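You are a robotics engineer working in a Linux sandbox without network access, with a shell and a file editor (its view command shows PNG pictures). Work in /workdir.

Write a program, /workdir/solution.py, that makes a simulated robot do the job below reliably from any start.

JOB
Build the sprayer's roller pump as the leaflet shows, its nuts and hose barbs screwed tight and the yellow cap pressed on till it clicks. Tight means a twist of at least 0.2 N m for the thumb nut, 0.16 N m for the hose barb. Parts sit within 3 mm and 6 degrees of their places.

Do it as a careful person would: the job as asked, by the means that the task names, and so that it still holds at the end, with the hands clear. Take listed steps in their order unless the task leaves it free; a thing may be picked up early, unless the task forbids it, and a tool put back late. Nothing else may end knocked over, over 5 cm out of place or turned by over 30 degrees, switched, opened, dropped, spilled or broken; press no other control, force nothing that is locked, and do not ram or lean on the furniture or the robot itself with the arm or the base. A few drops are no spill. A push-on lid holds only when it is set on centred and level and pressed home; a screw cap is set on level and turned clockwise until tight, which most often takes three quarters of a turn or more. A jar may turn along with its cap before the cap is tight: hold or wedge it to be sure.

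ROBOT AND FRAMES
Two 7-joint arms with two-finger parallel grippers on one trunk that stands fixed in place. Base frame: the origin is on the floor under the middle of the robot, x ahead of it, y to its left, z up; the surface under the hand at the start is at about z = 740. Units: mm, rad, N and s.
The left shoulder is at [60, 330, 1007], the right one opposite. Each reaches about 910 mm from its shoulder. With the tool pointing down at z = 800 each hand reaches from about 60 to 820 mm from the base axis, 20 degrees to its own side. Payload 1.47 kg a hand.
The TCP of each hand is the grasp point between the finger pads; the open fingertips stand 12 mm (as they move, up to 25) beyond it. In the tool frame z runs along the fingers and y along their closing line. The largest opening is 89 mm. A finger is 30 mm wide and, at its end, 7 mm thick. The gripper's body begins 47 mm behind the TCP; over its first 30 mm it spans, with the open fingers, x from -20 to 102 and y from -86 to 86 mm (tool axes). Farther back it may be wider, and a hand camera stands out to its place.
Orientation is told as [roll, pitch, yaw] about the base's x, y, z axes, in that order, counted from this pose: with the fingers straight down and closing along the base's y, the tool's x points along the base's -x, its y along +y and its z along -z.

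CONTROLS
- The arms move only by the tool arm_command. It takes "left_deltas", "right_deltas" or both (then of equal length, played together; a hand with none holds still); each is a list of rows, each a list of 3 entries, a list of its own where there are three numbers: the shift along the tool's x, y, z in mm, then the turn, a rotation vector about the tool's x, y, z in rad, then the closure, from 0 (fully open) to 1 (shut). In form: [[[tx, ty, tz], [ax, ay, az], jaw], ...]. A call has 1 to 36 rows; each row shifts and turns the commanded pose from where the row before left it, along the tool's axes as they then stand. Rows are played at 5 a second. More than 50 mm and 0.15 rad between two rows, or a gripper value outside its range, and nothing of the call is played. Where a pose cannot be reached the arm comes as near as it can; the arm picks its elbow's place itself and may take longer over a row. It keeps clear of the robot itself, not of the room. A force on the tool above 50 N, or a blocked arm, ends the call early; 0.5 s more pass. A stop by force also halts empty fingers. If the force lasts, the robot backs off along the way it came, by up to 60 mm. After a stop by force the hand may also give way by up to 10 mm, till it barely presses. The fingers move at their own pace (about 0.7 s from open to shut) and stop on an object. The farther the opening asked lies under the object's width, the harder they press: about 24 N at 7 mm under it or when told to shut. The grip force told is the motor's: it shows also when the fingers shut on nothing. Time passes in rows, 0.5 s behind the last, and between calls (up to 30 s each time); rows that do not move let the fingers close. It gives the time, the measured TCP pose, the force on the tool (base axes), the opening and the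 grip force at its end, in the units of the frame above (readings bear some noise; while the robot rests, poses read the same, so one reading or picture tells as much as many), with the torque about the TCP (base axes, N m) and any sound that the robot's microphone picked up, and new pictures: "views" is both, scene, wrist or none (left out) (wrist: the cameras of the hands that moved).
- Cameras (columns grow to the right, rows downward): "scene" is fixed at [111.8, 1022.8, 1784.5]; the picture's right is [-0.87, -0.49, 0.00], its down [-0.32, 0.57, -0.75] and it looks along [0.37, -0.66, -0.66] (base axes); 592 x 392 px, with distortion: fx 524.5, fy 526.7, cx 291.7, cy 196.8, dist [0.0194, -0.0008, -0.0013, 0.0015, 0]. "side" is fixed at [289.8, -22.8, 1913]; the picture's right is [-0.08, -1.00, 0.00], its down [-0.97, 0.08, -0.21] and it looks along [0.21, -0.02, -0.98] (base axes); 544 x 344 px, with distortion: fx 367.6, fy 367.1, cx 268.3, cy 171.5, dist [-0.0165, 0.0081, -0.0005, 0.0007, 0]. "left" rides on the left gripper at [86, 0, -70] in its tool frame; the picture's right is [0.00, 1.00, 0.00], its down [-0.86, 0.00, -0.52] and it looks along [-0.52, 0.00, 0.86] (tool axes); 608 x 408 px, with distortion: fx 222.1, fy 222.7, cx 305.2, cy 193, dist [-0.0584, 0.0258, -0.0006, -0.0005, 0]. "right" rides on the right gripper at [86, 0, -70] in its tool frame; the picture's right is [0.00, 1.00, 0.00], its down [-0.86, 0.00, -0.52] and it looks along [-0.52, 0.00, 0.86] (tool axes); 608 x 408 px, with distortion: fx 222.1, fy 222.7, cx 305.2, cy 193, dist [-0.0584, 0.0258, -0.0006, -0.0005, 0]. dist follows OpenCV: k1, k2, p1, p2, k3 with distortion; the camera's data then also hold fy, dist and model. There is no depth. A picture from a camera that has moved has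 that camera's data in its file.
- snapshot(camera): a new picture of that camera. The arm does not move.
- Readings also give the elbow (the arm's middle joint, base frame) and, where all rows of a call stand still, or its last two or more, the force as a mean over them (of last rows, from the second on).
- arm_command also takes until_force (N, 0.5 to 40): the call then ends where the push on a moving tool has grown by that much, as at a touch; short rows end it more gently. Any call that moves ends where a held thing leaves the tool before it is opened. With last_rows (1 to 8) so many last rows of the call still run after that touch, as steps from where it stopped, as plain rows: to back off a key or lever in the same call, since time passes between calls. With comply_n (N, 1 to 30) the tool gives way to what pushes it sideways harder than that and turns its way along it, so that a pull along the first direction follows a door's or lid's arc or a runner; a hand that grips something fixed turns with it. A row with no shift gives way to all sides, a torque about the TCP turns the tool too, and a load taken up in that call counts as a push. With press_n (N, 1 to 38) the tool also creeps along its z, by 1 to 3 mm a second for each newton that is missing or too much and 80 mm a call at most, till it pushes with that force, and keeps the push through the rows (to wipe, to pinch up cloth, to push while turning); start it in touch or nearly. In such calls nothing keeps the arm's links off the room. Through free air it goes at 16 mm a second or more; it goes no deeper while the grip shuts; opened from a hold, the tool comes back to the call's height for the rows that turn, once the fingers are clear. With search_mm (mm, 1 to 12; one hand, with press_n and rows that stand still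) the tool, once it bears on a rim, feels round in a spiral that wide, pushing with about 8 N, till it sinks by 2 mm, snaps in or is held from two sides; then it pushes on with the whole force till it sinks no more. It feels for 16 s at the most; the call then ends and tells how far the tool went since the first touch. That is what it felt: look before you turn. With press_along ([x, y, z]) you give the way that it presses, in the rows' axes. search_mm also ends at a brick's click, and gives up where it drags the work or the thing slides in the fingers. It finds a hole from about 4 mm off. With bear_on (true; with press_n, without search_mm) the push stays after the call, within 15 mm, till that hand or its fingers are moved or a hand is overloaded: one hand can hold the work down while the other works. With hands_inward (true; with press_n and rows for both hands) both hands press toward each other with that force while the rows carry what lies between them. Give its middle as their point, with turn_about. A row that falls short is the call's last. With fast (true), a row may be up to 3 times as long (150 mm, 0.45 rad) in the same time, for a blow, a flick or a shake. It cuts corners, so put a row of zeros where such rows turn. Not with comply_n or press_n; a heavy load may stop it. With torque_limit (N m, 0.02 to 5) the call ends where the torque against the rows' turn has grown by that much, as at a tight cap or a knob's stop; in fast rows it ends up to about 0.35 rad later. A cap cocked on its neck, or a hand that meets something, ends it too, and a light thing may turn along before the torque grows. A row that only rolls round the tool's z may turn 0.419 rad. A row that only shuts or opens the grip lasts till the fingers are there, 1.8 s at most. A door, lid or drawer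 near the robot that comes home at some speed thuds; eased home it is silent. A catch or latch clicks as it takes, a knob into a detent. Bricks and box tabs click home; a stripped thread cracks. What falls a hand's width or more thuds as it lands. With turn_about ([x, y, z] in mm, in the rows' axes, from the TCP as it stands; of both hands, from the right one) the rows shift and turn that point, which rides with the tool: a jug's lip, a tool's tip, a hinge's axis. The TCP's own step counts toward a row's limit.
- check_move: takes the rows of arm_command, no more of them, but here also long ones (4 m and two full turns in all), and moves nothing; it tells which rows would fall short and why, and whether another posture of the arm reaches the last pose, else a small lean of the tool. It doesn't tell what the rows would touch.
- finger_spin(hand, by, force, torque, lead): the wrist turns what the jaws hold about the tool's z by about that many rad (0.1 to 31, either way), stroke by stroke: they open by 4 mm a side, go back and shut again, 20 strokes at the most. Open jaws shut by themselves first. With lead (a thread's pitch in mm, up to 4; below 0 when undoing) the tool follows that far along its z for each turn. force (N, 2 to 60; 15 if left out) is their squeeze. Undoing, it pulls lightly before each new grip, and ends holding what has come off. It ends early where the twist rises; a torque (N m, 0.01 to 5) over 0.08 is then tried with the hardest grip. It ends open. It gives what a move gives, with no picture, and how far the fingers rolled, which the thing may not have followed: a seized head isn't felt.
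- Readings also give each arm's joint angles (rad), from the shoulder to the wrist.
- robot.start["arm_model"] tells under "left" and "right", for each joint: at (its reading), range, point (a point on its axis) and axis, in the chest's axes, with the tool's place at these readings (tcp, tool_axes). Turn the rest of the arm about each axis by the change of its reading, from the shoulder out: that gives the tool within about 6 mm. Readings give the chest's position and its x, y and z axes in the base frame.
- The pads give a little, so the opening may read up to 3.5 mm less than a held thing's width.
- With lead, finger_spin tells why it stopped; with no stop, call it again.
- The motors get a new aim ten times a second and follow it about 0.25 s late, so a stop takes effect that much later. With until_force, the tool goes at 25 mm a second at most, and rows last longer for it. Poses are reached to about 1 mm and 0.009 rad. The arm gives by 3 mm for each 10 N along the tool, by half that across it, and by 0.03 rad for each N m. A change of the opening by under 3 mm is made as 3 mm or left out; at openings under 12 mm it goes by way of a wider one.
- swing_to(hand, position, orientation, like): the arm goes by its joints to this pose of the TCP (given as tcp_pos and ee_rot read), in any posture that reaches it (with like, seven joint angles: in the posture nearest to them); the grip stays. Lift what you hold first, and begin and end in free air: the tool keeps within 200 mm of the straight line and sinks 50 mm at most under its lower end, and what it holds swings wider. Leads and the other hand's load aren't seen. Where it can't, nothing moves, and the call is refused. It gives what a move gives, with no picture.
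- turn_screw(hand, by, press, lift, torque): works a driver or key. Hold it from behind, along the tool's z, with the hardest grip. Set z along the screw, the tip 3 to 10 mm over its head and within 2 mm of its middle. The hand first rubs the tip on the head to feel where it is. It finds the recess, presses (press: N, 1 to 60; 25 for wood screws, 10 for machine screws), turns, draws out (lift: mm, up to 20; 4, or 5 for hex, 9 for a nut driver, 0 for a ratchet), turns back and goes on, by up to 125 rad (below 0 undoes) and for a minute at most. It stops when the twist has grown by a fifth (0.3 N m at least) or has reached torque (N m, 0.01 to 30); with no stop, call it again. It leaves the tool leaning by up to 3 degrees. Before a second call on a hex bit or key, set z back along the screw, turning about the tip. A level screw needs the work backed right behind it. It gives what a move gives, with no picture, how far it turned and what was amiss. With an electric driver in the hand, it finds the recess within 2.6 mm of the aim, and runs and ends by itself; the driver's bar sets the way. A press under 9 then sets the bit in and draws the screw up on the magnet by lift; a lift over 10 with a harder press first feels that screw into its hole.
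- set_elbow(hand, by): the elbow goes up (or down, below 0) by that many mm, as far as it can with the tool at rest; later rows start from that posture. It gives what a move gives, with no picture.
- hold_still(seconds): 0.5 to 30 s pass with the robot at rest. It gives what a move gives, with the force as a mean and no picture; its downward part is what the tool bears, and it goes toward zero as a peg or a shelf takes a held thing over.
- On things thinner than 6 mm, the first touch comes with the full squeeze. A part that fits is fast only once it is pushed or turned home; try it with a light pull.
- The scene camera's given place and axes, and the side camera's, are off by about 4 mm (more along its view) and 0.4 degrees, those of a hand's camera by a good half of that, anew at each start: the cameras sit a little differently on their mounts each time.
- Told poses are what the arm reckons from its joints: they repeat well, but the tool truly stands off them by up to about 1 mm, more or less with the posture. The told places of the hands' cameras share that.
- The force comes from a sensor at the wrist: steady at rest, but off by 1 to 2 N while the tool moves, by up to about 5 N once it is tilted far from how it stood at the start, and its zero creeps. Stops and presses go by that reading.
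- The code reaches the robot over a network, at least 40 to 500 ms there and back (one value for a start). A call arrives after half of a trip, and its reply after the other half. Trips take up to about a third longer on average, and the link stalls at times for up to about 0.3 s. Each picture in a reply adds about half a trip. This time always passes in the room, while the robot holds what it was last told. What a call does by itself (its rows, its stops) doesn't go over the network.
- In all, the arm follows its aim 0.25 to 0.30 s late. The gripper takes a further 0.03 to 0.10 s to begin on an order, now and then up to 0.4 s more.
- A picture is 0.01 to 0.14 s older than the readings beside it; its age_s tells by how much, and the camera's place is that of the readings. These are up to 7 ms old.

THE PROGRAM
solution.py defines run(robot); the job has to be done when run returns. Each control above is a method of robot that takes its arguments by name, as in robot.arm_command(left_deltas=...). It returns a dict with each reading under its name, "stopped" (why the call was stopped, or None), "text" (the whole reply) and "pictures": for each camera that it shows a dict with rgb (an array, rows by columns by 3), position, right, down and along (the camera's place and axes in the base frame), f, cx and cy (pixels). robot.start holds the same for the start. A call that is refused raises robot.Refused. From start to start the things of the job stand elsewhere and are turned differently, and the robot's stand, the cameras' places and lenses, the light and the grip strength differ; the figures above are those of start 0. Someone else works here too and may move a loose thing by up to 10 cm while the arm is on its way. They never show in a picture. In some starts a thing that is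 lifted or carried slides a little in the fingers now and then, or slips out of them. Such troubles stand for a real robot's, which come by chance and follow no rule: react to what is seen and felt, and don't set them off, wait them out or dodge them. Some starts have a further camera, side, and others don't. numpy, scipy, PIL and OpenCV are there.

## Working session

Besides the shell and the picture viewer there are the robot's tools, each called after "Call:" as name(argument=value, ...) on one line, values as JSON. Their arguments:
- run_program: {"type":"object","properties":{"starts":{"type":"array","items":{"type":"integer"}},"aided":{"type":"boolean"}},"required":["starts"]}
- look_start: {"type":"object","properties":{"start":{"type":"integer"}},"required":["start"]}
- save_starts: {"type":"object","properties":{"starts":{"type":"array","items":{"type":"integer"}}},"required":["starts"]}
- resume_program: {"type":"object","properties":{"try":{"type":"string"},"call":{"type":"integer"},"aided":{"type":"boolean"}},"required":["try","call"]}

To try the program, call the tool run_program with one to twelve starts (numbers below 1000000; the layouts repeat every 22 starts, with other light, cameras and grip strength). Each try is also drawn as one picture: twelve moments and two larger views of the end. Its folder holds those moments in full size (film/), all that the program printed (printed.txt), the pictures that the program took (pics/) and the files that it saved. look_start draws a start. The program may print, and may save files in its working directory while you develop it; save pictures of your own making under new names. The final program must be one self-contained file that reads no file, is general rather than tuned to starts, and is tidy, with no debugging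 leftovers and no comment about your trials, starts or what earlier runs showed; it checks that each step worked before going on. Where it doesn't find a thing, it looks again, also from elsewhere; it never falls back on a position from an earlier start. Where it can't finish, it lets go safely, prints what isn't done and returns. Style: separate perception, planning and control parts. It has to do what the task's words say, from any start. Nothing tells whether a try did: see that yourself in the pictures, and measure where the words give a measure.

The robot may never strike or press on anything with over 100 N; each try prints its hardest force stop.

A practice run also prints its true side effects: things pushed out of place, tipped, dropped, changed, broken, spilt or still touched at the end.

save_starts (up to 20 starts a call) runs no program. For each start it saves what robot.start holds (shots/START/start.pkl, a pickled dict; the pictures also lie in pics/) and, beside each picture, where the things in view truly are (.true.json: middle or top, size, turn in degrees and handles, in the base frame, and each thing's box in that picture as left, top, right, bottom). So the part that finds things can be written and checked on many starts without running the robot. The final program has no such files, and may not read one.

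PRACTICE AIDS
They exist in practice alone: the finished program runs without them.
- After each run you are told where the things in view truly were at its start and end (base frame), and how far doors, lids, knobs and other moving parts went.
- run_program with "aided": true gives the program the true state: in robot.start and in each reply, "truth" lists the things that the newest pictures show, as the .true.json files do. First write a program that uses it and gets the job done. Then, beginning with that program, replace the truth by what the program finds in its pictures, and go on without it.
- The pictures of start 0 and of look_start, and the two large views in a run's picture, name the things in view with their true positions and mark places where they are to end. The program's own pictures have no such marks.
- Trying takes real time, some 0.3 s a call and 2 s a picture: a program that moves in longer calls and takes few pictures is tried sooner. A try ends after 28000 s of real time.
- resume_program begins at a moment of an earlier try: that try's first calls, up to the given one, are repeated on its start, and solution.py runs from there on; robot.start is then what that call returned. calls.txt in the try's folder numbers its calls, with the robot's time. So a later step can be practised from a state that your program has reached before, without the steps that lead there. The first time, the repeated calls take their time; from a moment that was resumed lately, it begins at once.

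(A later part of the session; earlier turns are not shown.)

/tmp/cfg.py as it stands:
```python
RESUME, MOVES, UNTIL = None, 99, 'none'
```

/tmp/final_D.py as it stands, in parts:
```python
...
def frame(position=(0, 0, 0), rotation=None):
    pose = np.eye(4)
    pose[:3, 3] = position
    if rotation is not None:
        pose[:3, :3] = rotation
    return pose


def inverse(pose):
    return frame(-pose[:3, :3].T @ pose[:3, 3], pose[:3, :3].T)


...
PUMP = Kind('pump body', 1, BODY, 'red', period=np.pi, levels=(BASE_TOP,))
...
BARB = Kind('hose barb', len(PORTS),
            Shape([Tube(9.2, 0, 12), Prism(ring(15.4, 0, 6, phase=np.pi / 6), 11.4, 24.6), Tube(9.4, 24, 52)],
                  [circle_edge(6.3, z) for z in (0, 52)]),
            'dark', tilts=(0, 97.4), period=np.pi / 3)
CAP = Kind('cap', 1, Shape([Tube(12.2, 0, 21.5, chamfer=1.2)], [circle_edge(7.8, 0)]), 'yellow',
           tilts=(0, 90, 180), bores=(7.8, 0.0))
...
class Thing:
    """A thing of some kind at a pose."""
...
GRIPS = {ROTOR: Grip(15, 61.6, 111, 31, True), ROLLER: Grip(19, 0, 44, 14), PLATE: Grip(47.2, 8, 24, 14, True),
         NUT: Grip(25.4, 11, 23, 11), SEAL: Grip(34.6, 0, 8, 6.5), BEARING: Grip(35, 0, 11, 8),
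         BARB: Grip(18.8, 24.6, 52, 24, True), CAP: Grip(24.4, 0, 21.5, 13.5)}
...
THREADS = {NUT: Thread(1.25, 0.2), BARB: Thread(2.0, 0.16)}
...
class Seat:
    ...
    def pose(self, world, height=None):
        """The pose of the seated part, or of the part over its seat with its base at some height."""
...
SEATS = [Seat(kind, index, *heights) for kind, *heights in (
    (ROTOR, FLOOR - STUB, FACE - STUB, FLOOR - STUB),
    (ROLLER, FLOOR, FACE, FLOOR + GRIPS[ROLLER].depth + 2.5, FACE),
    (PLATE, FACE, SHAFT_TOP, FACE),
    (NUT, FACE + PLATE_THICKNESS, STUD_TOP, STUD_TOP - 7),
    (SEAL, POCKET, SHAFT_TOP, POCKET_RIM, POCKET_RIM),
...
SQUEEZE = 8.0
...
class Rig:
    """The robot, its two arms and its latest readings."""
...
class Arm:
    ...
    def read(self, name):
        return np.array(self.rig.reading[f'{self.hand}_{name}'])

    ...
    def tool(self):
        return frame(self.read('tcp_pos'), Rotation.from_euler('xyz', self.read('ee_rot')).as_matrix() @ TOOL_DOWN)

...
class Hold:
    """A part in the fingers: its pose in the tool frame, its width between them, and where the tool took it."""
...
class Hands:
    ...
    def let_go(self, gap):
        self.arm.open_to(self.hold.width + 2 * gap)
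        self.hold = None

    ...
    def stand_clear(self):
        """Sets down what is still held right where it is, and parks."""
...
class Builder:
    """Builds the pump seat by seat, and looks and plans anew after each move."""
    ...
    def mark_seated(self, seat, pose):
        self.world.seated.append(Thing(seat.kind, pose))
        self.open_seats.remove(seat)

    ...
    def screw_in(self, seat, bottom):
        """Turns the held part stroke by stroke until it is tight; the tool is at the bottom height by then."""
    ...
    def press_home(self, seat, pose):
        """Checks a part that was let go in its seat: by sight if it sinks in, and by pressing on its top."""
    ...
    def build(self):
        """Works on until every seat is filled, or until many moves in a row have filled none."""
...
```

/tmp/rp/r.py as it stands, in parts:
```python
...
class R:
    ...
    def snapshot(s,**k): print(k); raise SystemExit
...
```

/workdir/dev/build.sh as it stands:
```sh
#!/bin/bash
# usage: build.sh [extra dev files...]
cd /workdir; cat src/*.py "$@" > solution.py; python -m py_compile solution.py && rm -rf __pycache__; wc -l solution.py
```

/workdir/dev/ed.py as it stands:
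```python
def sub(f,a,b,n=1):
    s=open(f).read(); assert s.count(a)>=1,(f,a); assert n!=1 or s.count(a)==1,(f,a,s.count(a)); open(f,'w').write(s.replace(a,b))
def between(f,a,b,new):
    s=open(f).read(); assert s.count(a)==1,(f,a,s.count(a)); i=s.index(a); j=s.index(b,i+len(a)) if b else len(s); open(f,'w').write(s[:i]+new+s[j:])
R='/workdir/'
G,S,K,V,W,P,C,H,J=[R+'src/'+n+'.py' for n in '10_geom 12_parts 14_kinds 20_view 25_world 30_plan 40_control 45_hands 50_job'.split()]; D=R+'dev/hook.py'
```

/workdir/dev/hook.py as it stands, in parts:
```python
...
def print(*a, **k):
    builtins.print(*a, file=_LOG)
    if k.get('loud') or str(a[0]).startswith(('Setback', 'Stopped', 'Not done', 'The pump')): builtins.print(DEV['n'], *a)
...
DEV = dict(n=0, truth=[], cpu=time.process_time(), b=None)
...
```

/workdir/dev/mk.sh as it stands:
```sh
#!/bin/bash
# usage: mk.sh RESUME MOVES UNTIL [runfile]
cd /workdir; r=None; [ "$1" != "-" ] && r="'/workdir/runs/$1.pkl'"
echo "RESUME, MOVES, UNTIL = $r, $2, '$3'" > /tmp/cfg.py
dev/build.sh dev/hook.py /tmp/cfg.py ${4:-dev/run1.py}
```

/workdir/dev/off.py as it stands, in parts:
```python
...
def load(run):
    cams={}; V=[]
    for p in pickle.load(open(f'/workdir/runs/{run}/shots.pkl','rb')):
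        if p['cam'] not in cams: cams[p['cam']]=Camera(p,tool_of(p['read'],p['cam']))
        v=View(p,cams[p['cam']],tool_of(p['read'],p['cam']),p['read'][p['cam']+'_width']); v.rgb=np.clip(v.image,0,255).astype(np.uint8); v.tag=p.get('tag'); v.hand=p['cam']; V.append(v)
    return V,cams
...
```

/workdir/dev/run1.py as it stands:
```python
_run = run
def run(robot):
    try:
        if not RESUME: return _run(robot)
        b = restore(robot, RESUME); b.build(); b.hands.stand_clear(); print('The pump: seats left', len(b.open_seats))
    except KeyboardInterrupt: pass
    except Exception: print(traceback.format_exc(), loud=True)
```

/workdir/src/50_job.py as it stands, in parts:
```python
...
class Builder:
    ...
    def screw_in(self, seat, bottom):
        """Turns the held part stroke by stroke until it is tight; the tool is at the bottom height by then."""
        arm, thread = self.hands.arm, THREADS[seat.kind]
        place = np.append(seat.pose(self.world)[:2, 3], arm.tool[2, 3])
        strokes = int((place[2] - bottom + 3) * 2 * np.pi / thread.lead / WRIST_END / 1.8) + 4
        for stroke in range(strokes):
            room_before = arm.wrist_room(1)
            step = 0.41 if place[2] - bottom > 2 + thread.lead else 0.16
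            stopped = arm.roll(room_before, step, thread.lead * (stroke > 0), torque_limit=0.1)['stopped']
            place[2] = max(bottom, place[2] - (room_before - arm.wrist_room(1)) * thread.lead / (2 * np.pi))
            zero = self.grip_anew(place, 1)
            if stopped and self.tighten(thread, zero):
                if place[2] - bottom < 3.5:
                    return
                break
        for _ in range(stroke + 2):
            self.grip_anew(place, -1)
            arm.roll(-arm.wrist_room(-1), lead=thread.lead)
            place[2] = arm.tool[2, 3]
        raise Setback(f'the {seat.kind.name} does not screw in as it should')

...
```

View /tmp/b409.png

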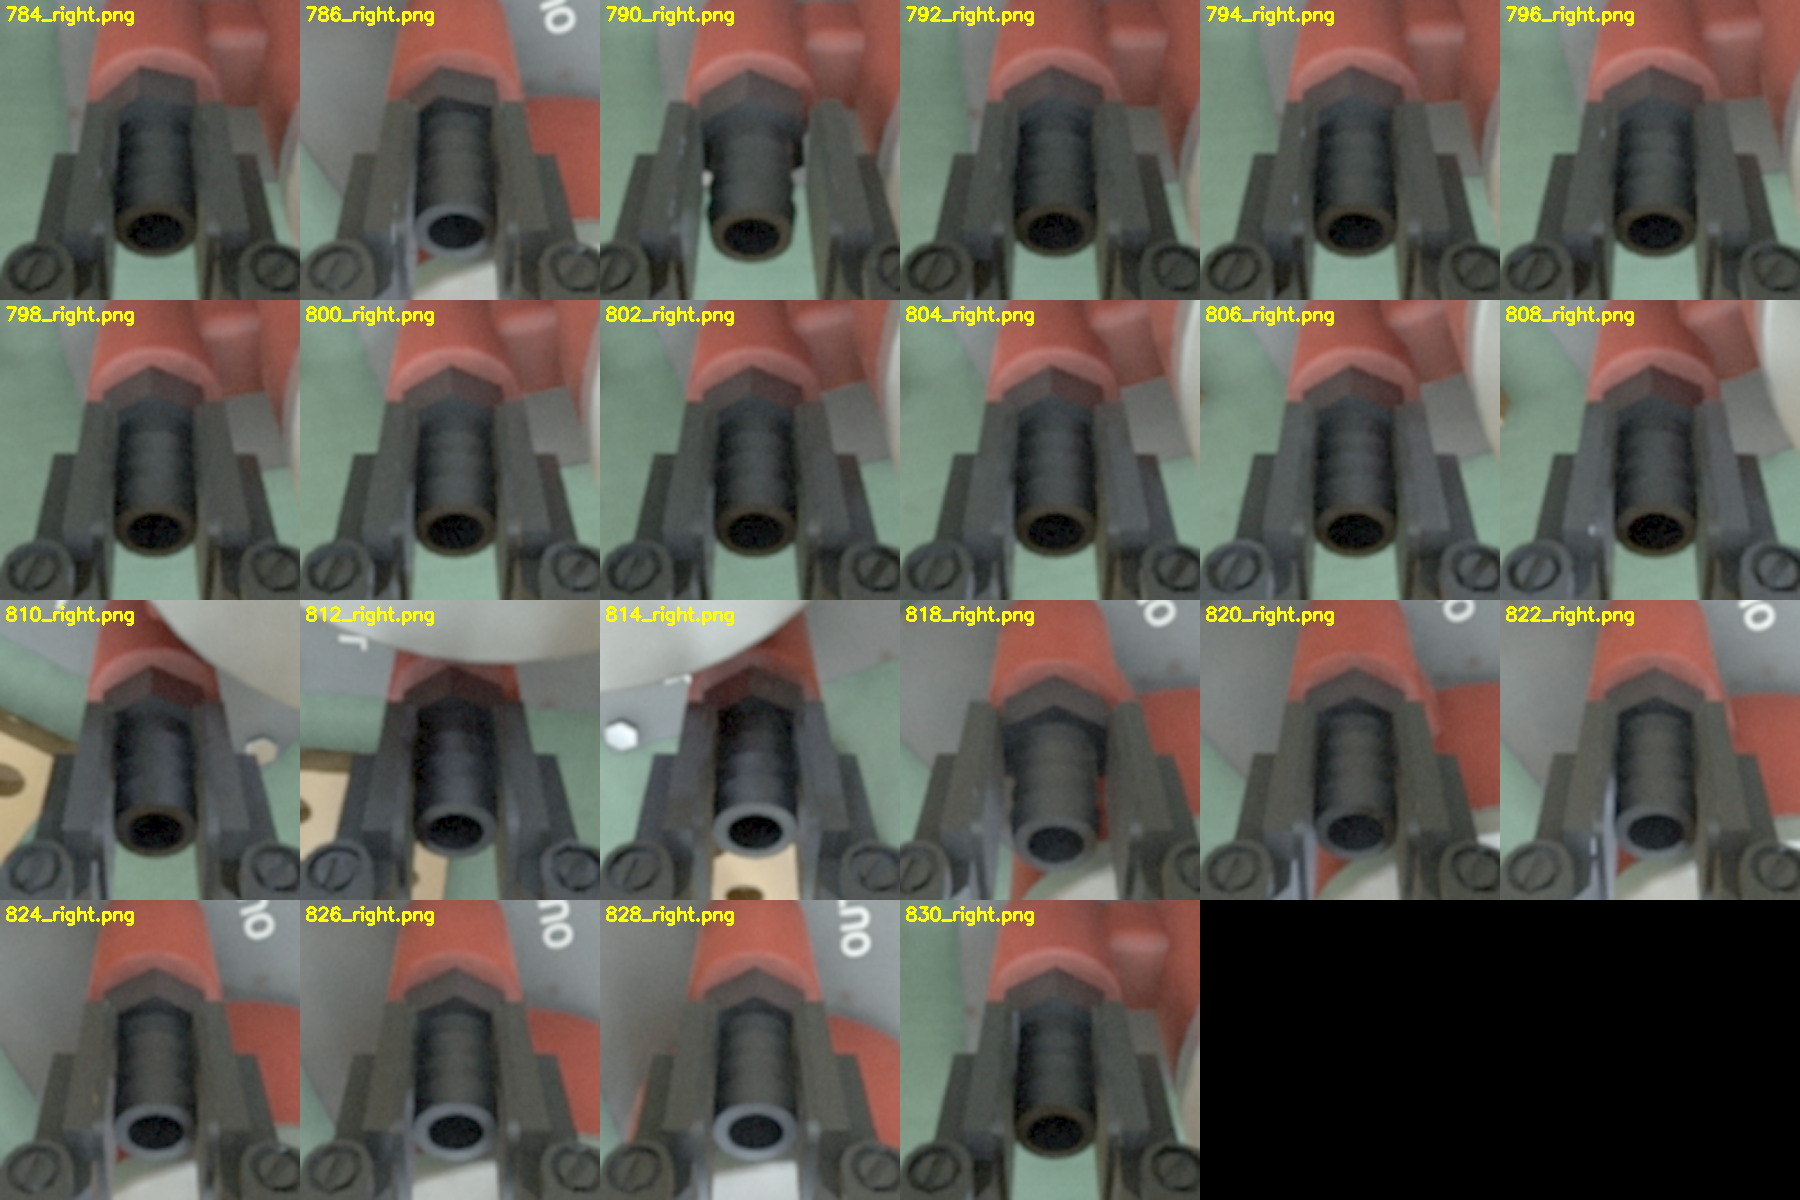

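```bash
cd /workdir; cat > /tmp/e3.py <<'E'
exec(open('/workdir/dev/ed.py').read())
sub(J,'''        """Turns the held part stroke by stroke until it is tight; the tool is at the bottom height by then."""
        arm, thread = self.hands.arm, THREADS[seat.kind]
        place = np.append(seat.pose(self.world)[:2, 3], arm.tool[2, 3])
''','''        """Turns the held part stroke by stroke until it is tight; bottom is the tool's height then, as it now grips.

        New grips are taken higher above a shoulder, lest the open fingertips rest on it and turn the part back.
        """
        arm, thread = self.hands.arm, THREADS[seat.kind]
        higher = 5.0 * GRIPS[seat.kind].on_shoulder
        place, bottom = np.append(seat.pose(self.world)[:2, 3], arm.tool[2, 3] + higher), bottom + higher
''')
E
python /tmp/e3.py; awk 'length>120{print FILENAME": "FNR}' src/*.py
cat > dev/x19.py <<'E'
def run(robot):
    try:
        s = pickle.load(open('/workdir/shots/3/start.pkl', 'rb'))
        for k, v in s.items():
            if k not in ('pictures', 'truth'): robot.start.setdefault(k, v)
        robot.start['pictures'] = {h: robot.snapshot(camera=h)['pictures'][h] for h in ('left', 'right')}
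        b = Builder(Rig(robot), Thing(PUMP, frame([600.2, 100.2, 740]))); w = b.world; DEV['b'] = b
        for seat in SEATS:
            if seat.kind not in (BARB, CAP): b.mark_seated(seat, seat.pose(w))
        b.surveys, b.rollers_settled = 1, True
        arm = b.hands.arm = b.rig.arms['right']; arm.opening = 18.8 - SQUEEZE; b.rig.arms['left'].opening = 19
        seat = b.open_seats[1]; thing = Thing(BARB, seat.pose(w, seat.height + 2))
        b.hands.hold = Hold(thing, inverse(arm.tool) @ thing.pose, 18.8, arm.tool)
        b.screw_in(seat, 837.0); b.hands.let_go(3.5); b.press_home(seat, seat.pose(w)); print('The pump has its first barb')
        b.build(); b.hands.stand_clear(); print('The pump: seats left', len(b.open_seats))
    except Exception: print(traceback.format_exc(), loud=True)
E
dev/mk.sh - 99 none dev/x19.py
```

```text
2524 solution.py
```

Call:
resume_program(try="063_start409", call=723, aided=true)

```text
start 409: the program ran to its end; ended at 2361 s after 437 calls; force stops 0; side effects: none; picture: runs/065_start409/film.png
truly, at the start (base frame, mm): slotted rotor middle [687.0, 336.0, 795.0], turned 27.0 degrees; pump roller middle [493.0, -33.0, 762.0], turned -166.0 degrees; pump roller middle [476.0, 71.0, 762.0], turned 149.0 degrees; pump roller middle [423.0, -57.0, 762.0], turned 16.0 degrees; pump roller middle [740.0, -233.0, 762.0], turned 92.0 degrees; pump roller middle [692.0, -202.0, 762.0], turned 82.0 degrees; pump roller middle [415.0, 117.0, 762.0], turned -114.0 degrees; pump roller middle [380.0, -295.0, 762.0], turned -123.0 degrees; pump roller middle [561.0, -325.0, 762.0], turned -168.0 degrees; end plate middle [625.0, 542.0, 752.0], turned 68.0 degrees; shaft seal middle [750.0, 224.0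, 744.0], turned -80.0 degrees; pump bearing middle [459.0, 321.0, 745.0], turned -32.0 degrees; thumb nut middle [730.0, -41.0, 751.0], turned -143.0 degrees; thumb nut middle [654.0, -335.0, 751.0], turned 11.0 degrees; thumb nut middle [444.0, -148.0, 751.0], turned -82.0 degrees; thumb nut middle [673.0, -144.0, 751.0], turned -177.0 degrees
truly, at the end (base frame, mm): slotted rotor middle [600.0, 100.0, 808.0], turned 5.0 degrees; end plate middle [601.0, 99.0, 827.0], turned 0.0 degrees; pump bearing middle [600.0, 99.0, 836.0], turned -64.0 degrees; thumb nut middle [641.0, 59.0, 834.0], turned -146.0 degrees; thumb nut middle [559.0, 141.0, 834.0], turned 52.0 degrees; thumb nut middle [641.0, 141.0, 834.0], turned -55.0 degrees; thumb nut middle [559.0, 59.0, 834.0], turned -154.0 degrees; hose barb middle [600.0, 200.0, 811.0], turned 84.0 degrees; hose barb middle [600.0, 0.0, 811.0], turned -64.0 degrees; shaft cap middle [600.0, 100.0, 858.0], turned 177.0 degrees; rotor block middle [550.0, 315.0, 752.0], turned -90.0 degrees
19 The pump has its first barb
161 Setback: the cap has shifted in the fingers.
229 Setback: the cap does not go in.
290 Setback: the cap has shifted in the fingers.
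357 Setback: the cap does not go in.
435 The pump: seats left 0
```

```bash
cd /workdir; grep -v "swing\|# pump\|# map\|TRUE NEW" runs/065_start409/log.txt | cut -c1-220 | head -130
```

```text
1 r arm_c 32 {'torque_limit': 0.1} t1497 [599.8   1.2 836.6] F [-1.   2.4  2.1] w 18.8 g 16.3 tw 0.01  
2 r arm_c 1  t1498 [601.1  -0.9 836.4] F [-0.1  0.4  2.1] w 26.1 g 0.4 tw -0.01  
3 r arm_c 2  t1500 [600.    0.3 839.1] F [ 0.7  1.2 -0.9] w 26.1 g 0.0 tw -0.01  
4 r arm_c 13  t1503 [599.7   0.4 839.8] F [-0.1  1.  -0.4] w 26.1 g 0.2 tw -0.02  
5 r arm_c 1  t1504 [599.5  -0.1 839.5] F [-0.3  0.1 -0.1] w 19.5 g 15.6 tw -0.01  
6 r arm_c 32 {'torque_limit': 0.1} t1507 [599.9  -0.1 839.3] F [ 1.6  0.2 -0.4] w 19.1 g 16.1 tw -0.14 {'stopped': 'stopped in row 8 (right hand): the torque grew by the amount asked'} 
7 r arm_c 1  t1508 [599.3   0.4 838.9] F [ 0.2  1.1 -1.2] w 26.1 g 0.1 tw -0.01  
8 r arm_c 2  t1509 [599.9   1.  842. ] F [ 0.3  0.9 -0.7] w 26.1 g 0.1 tw -0.01  
9 r arm_c 4  t1511 [600.2   1.  842.4] F [-0.2  0.8 -1.1] w 26.1 g 0.0 tw -0.01  
10 r arm_c 1  t1513 [600.4   0.1 842.4] F [ 1.4 -1.2 -0.6] w 19.1 g 22.4 tw -0.01  
11 r arm_c 1  t1514 [600.7   0.1 842.4] F [ 1.6 -0.9 -0.5] w 19.1 g 22.1 tw 0.18  
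12 r arm_c 1  t1515 [600.9   0.1 842.4] F [ 1.8 -1.1 -0.6] w 19.1 g 21.9 tw 0.20  
13 r arm_c 1  t1516 [600.1   1.1 842.3] F [ 0.2  1.3 -0.3] w 26.1 g 0.1 tw -0.01  
14 r arm_c 5  t1518 [600.    1.3 891.7] F [ 0.   0.8 -1. ] w 26.1 g 0.3 tw -0.01  
16 r arm_c 1  t1520 [600.    1.2 891.5] F [ 0.2  0.8 -0.8] w 0.0 g 17.6 tw -0.01  
17 r arm_c 2  t1522 [599.7   1.  871.7] F [ 0.6  1.2 -0.8] w 0.0 g 17.4 tw -0.01  
18 r arm_c 8 {'press_n': 8.0, 'comply_n': 1.5} t1524 [599.8   1.3 863.1] F [0.2 1.3 7.1] w 0.0 g 15.9 tw -0.01  
   # touch hose barb 1.7
19 r arm_c 4  t1526 [598.9   0.5 892.3] F [ 0.2  0.8 -0.6] w 0.0 g 17.5 tw -0.01  
The pump has its first barb
== state 19 next hose barb 2
21 r arm_c 1  t1534 [380.1   0.4 960.3] F [ 1.5  2.3 -0.5] w 88.4 g 0.1 tw -0.02  
44 l arm_c 1  t1573 [380.4 200.2 959.9] F [-0.4 -1.7  0.3] w 88.8 g 0.1 tw -0.01  
== state 63 next hose barb 2
   # plan left hose barb(774.8,117.0,755.7 tilt 97) lean 17 face 16 open 45/19 cost 8.9 -> [664.67 316.76 773.21]
64 l arm_c 2  t1636 [601.7  99.4 907.3] F [-0.6 -1.8  0.3] w 88.8 g 0.1 tw -0.02  cpu88.2
66 l arm_c 5  t1641 [744.8 108.1 832.4] F [-0.8 -2.   0.2] w 88.8 g 0.2 tw -0.02  
67 l arm_c 1  t1642 [744.9 108.  832.7] F [-0.9 -1.9  0.2] w 44.6 g 0.0 tw -0.02  
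   # A 68 hose barb(775.3,119.1,755.9 tilt 98) 0.57 moved [ 0.55  2.01 -0.13] err [ 1.62  1.79 -0.67] tilt 97 yaw -164.0
69 l arm_c 3  t1644 [745.1 109.8 802.4] F [-0.6 -1.7  0.2] w 44.6 g 0.0 tw -0.03  
70 l arm_c 8 {'until_force': 4.0} t1647 [745.2 109.8 772.1] F [-0.9 -1.9  0. ] w 44.6 g 0.0 tw -0.02  
71 l arm_c 1  t1648 [745.2 109.8 772.3] F [-0.9 -1.8  0.1] w 30.7 g 21.8 tw -0.01  
72 l arm_c 4  t1650 [745.7 109.3 802.6] F [-0.9 -1.8  0.1] w 30.7 g 21.8 tw -0.03  
73 l arm_c 3  t1651 [746.4 109.5 838.3] F [-0.8 -1.7 -0.2] w 30.7 g 21.7 tw -0.02  
75 l arm_c 2  t1654 [665.  316.2 828.1] F [-0.7 -1.8  0. ] w 30.7 g 21.5 tw -0.02  
76 l arm_c 25 {'until_force': 3} t1660 [665.5 316.4 772.5] F [-0.5 -1.7  0.4] w 30.7 g 22.4 tw -0.02 {'stopped': 'stopped in row 25 (left hand): touch'} 
77 l arm_c 1  t1662 [665.5 316.4 772.5] F [-0.7 -1.9  0.1] w 43.9 g 0.0 tw -0.01  
78 l arm_c 5  t1664 [665.6 316.4 822.2] F [-0.7 -1.9  0.2] w 43.9 g 0.0 tw -0.02  
== state 78 next hose barb 2
   # plan left hose barb(691.4,333.1,756.4 tilt 97) lean -34 face -149 open 33/19 cost 8.0 -> [669.46 341.24 791.62]
79 l arm_c 2  t1666 [665.6 316.2 832.4] F [-0.9 -1.7  0. ] w 43.9 g 0.0 tw -0.03  
81 l arm_c 2  t1671 [646.1 304.3 830.9] F [-1.1 -2.2  0.1] w 43.9 g 0.1 tw -0.01  
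82 l arm_c 1  t1672 [646.1 304.3 830.8] F [-1.1 -2.1  0.1] w 32.7 g 0.0 tw -0.02  
   # A 83 hose barb(689.7,328.5,756.1 tilt 97) 0.50 moved [-1.94 -4.32 -0.22] err [-1.53 -1.68 -0.17] tilt 97 yaw -148.0
84 l arm_c 3  t1674 [643.8 300.5 804.9] F [-0.8 -1.5  0.6] w 32.7 g 0.1 tw -0.02  
85 l arm_c 8 {'until_force': 4.0} t1677 [643.9 300.9 770.6] F [-0.8 -1.7  0.4] w 32.7 g 0.0 tw -0.01  
86 l arm_c 1  t1678 [643.9 300.9 770.8] F [-0.9 -1.6  0.7] w 20.1 g 17.6 tw -0.01  
87 l arm_c 5  t1680 [644.5 300.4 800.6] F [-1.1 -1.4  0.2] w 20.1 g 17.5 tw -0.02  
88 l arm_c 7  t1683 [644.8 300.6 925.8] F [-1.2 -1.4  0.2] w 20.1 g 17.8 tw -0.03  
91 l arm_c 5  t1689 [669.8 340.3 846.8] F [-2.4 -0.9  0.7] w 20.1 g 17.7 tw 0.02  
92 l arm_c 25 {'until_force': 3} t1694 [670.4 340.4 794.1] F [-2.2 -0.7  1.2] w 20.1 g 17.2 tw 0.00 {'stopped': 'stopped in row 24 (left hand): touch'} 
93 l arm_c 1  t1696 [669.9 341.  794.1] F [-2.1 -0.8  0.8] w 30.7 g 0.0 tw 0.01  
94 l arm_c 5  t1698 [669.1 341.9 844.1] F [-2.1 -0.9  0.5] w 30.7 g 0.0 tw 0.00  
== state 94 next hose barb 2
   # plan left hose barb(670.1,320.0,740.0 y-28.6) lean 0 face -0 open 33/19 cost 0.8 -> 0
95 l arm_c 3  t1700 [667.9 342.3 884.4] F [-2.2 -0.8  0.4] w 30.7 g 0.0 tw -0.00  
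97 l arm_c 3  t1705 [670.5 319.7 853. ] F [-0.7 -1.6  0.1] w 30.7 g 0.0 tw -0.02  
98 l arm_c 1  t1706 [670.5 319.7 853.2] F [-0.6 -1.5  0.2] w 34.0 g 0.1 tw -0.02  
   # A 99 hose barb(670.7,320.6,739.9 y-29.1) 0.54 moved [ 0.63  0.59 -0.11] err [ 1.63  1.59 -0.08] tilt 0 yaw 91.0
100 l arm_c 3  t1709 [671.4 320.  824.5] F [-0.6 -2.   0.1] w 34.0 g 0.0 tw -0.02  
101 l arm_c 8 {'until_force': 4.0} t1711 [671.2 320.  792.8] F [-0.6 -2.2  0.3] w 33.7 g 0.0 tw -0.02  
102 l arm_c 1  t1713 [671.3 320.1 793. ] F [-0.6 -2.   0.3] w 19.5 g 17.1 tw -0.02  
103 l arm_c 4  t1714 [672.3 319.8 823.3] F [-0.7 -2.1 -0.2] w 19.5 g 17.1 tw -0.02  
104 l arm_c 3  t1716 [672.6 319.7 858.2] F [-0.8 -1.9  0.1] w 19.5 g 17.2 tw -0.03  
   # held 106 hose  | [ 0.16 -0.13 -0.01] [-0.   0.   0.1] 0.32 | [ 2.01 -0.3  -2.38] [-0.  -1.9  0. ] 0.38 true [-2.21  0.26  0.32] tilt 0
107 l arm_c 3  t1721 [602.9 200.5 857.7] F [-0.8 -1.4 -0.1] w 19.5 g 16.3 tw -0.02  
   # held 108 hose  | [ 0.62 -0.09  0.02] [-0.  -0.  -0.2] 0.27 | [-1.25 -0.32  2.37] [-0.1  1.4 -0.1] 0.38 true [-2.37  0.39 -0.37] tilt 0
109 l arm_c 2  t1724 [601.8 200.7 852.5] F [-0.5 -1.6  0. ] w 19.5 g 16.5 tw -0.02  
110 l arm_c 7 {'press_n': 8.0, 'comply_n': 1.5} t1726 [602.5 199.1 843.7] F [-3.8 -2.5  9.2] w 19.5 g 16.3 tw -0.04  
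111 l arm_c 7 {'torque_limit': 0.1} t1728 [598.2 199.5 842.8] F [-13.1  -0.7  12.3] w 19.5 g 16.6 tw 0.01  
112 l arm_c 1  t1731 [598.2 199.6 842.8] F [-0.5 -1.8  0.4] w 25.7 g 0.0 tw -0.02  
113 l arm_c 2  t1732 [601.3 202.6 847.7] F [-0.6 -2.   0.2] w 25.7 g 0.1 tw -0.03  
114 l arm_c 14  t1736 [600.8 201.8 848. ] F [-0.5 -1.8  0.2] w 25.7 g 0.0 tw -0.02  
115 l arm_c 1  t1737 [599.9 200.4 847.9] F [-4.5 -3.6  1.6] w 19.5 g 17.2 tw -0.05  
116 l arm_c 13 {'torque_limit': 0.1} t1742 [599.6 199.7 846.4] F [-5.  -4.6  1.5] w 19.5 g 17.5 tw 0.00  
117 l arm_c 1  t1744 [599.6 199.8 846.5] F [-0.8 -1.8  0.2] w 25.1 g 0.0 tw -0.02  
118 l arm_c 2  t1745 [602.3 201.4 846.4] F [-0.6 -1.8  0.1] w 25.1 g 0.0 tw -0.02  
119 l arm_c 13  t1748 [601.9 201.8 846.6] F [-0.5 -1.6 -0.1] w 25.1 g 0.0 tw -0.02  
120 l arm_c 1  t1750 [600.7 199.5 847. ] F [-3.7 -3.1  1.6] w 19.5 g 17.5 tw -0.04  
121 l arm_c 33 {'torque_limit': 0.1} t1757 [601.  200.4 845.5] F [-6.5 -1.2  4.9] w 19.5 g 18.2 tw 0.00  
122 l arm_c 1  t1759 [600.9 200.3 845.5] F [-0.6 -1.7  0.4] w 25.7 g 0.1 tw -0.03  
123 l arm_c 2  t1760 [601.7 200.6 843.2] F [-0.7 -1.5  0.1] w 25.7 g 0.1 tw -0.02  
124 l arm_c 13  t1764 [602.  201.9 844. ] F [-0.6 -1.5  0. ] w 25.7 g 0.0 tw -0.02  
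125 l arm_c 1  t1766 [600.6 199.6 843.9] F [-4.3 -2.1  1.7] w 19.5 g 17.6 tw -0.04  
126 l arm_c 33 {'torque_limit': 0.1} t1774 [600.4 200.  842.1] F [-3.9 -3.   0. ] w 19.5 g 17.6 tw 0.00  
127 l arm_c 1  t1775 [602.2 201.  843.3] F [-0.7 -1.6  0. ] w 25.1 g 0.1 tw -0.02  
128 l arm_c 2  t1776 [602.1 201.  845.3] F [-0.7 -1.7  0.2] w 25.1 g 0.0 tw -0.02  
129 l arm_c 13  t1780 [603.  201.  845.7] F [-0.6 -1.6  0.3] w 25.1 g 0.1 tw -0.02  
130 l arm_c 1  t1782 [600.8 199.2 845.6] F [-4.4 -3.4  2. ] w 19.1 g 16.8 tw -0.04  
131 l arm_c 33 {'torque_limit': 0.1} t1783 [600.7 198.5 845.6] F [-0.8 -2.4 -0.1] w 19.1 g 16.7 tw -0.09 {'stopped': 'stopped in row 4 (left hand): the torque grew by the amount asked'} 
132 l arm_c 1  t1784 [600.9 199.  845.5] F [-0.7 -1.8  0.1] w 26.1 g 0.0 tw -0.02  
133 l arm_c 2  t1786 [601.6 202.1 843.2] F [-0.6 -1.9  0.2] w 26.1 g 0.1 tw -0.02  
134 l arm_c 2  t1787 [601.9 202.2 842.7] F [-0.8 -1.7  0.5] w 26.1 g 0.1 tw -0.01  
135 l arm_c 1  t1788 [600.4 199.9 842.6] F [-2.4 -3.7  1. ] w 19.1 g 15.7 tw -0.04  
136 l arm_c 1  t1790 [600.5 199.9 842.6] F [-2.9 -3.1  1. ] w 19.1 g 15.5 tw 0.08  
137 l arm_c 1  t1791 [600.8 199.6 842.6] F [-3.1 -3.8  0.9] w 19.1 g 22.0 tw 0.10  
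138 l arm_c 1  t1792 [600.8 199.6 842.6] F [-3.3 -3.8  0.9] w 19.1 g 22.0 tw 0.13  
139 l arm_c 1  t1793 [600.8 199.4 842.6] F [-3.2 -3.3  0.9] w 19.1 g 21.9 tw 0.15  
140 l arm_c 1  t1794 [600.9 199.2 842.6] F [-2.2 -5.2  0.5] w 19.1 g 21.5 tw 0.18  
141 l arm_c 1  t1795 [601.  199.1 842.5] F [-2.  -5.3  0.5] w 18.8 g 21.6 tw 0.23  
142 l arm_c 1  t1797 [601.7 202.  842.7] F [-0.5 -1.7  0.1] w 26.1 g 0.1 tw -0.03  
143 l arm_c 5  t1799 [602.3 202.4 892.1] F [-0.6 -1.8  0.2] w 26.1 g 0.1 tw -0.02  
145 l arm_c 1  t1801 [602.3 202.3 891.9] F [-0.5 -1.7  0.3] w 0.0 g 17.6 tw -0.03  
146 l arm_c 2  t1802 [602.2 201.9 870.9] F [-0.3 -1.9  0.3] w 0.0 g 18.2 tw -0.02  
147 l arm_c 8 {'press_n': 8.0, 'comply_n': 1.5} t1804 [602.3 201.8 861.6] F [-0.9 -1.8  6.2] w 0.0 g 16.5 tw -0.01  
   # touch hose barb 0.3
148 l arm_c 4  t1806 [600.4 202.  892.1] F [-0.6 -1.8  0. ] w 0.0 g 17.7 tw -0.02  
== state 148 next cap 1
   # plan left cap(570.4,408.0,739.4) lean 0 face -0 open 38/24 cost 1.1 -> 0
150 l arm_c 2  t1812 [570.8 407.9 832.2] F [-0.5 -1.4  0.3] w 0.0 g 17.9 tw -0.03  
151 l arm_c 1  t1813 [570.7 407.9 832.3] F [-0.5 -1.5  0.3] w 38.0 g 0.1 tw -0.02  
   # A 152 cap(572.1,406.7,739.3) 0.88 moved [ 1.66 -1.24 -0.1 ] err [2.06 1.74 0.  ] tilt 0 yaw -150.0
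153 l arm_c 3  t1815 [572.4 406.  792.9] F [-0.4 -1.7  0.4] w 38.0 g 0.0 tw -0.02  
154 l arm_c 6 {'until_force': 4.0} t1818 [572.3 406.9 772.6] F [-0.5 -1.4  0.2] w 38.0 g 0.2 tw -0.03  
155 l arm_c 1  t1819 [572.3 406.9 772.7] F [-0.6 -1.6  0.4] w 24.1 g 21.8 tw -0.02  
156 l arm_c 5  t1821 [572.  406.7 803.4] F [-0.5 -1.7  0.1] w 24.1 g 21.7 tw -0.02  
157 l arm_c 3  t1823 [572.2 406.7 838.7] F [-0.6 -1.5  0.2] w 24.1 g 21.9 tw -0.03  
   # held 159 cap | [ 0.09 -0.02  0.01] [ 0. -0.  0.] 0.20 | [-1.83 -0.07  3.  ] [ 0.   0.2 -0. ] 0.37 true [-2.27  0.38  0.09] tilt 0
160 l arm_c 3  t1829 [602.6 101.  902.4] F [-0.6 -1.7  0.3] w 24.1 g 20.9 tw -0.02  
   # held 161 cap | [ 0.3  -0.04  0.01] [0. 0. 0.] 0.18 | [-0.67 -0.02  1.85] [ 0.   1.7 -0. ] 0.32 true [-1.81 -0.04 -0.31] tilt 0
Setback: the cap has shifted in the fingers.
163 l arm_c 4  t1833 [425.2 110.  828.5] F [-0.7 -1.8  0.3] w 24.1 g 21.5 tw -0.02  
164 l arm_c 25 {'until_force': 3} t1839 [425.7 109.9 772.9] F [-0.7 -1.8  0.5] w 24.1 g 21.7 tw -0.01 {'stopped': 'stopped in row 25 (left hand): touch'} 
165 l arm_c 1  t1840 [425.6 109.9 772.8] F [-0.8 -1.7  0.2] w 36.0 g 0.0 tw -0.01  
166 l arm_c 5  t1842 [425.6 108.9 823.1] F [-0.7 -1.6  0.2] w 36.0 g 0.0 tw -0.02  
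== state 166 next cap 1
167 l arm_c 2  t1844 [425.6 108.5 829.4] F [-0.8 -1.7  0.3] w 36.0 g 0.0 tw -0.02  
169 l arm_c 1  t1847 [382.6 200.8 957.7] F [-1.7 -1.4  0.5] w 88.8 g 0.1 tw -0.02  
== state 210 next cap 1
   # plan right cap(426.8,111.8,739.6) lean 0 face 45 open 38/24 cost 1.2 -> 0
```

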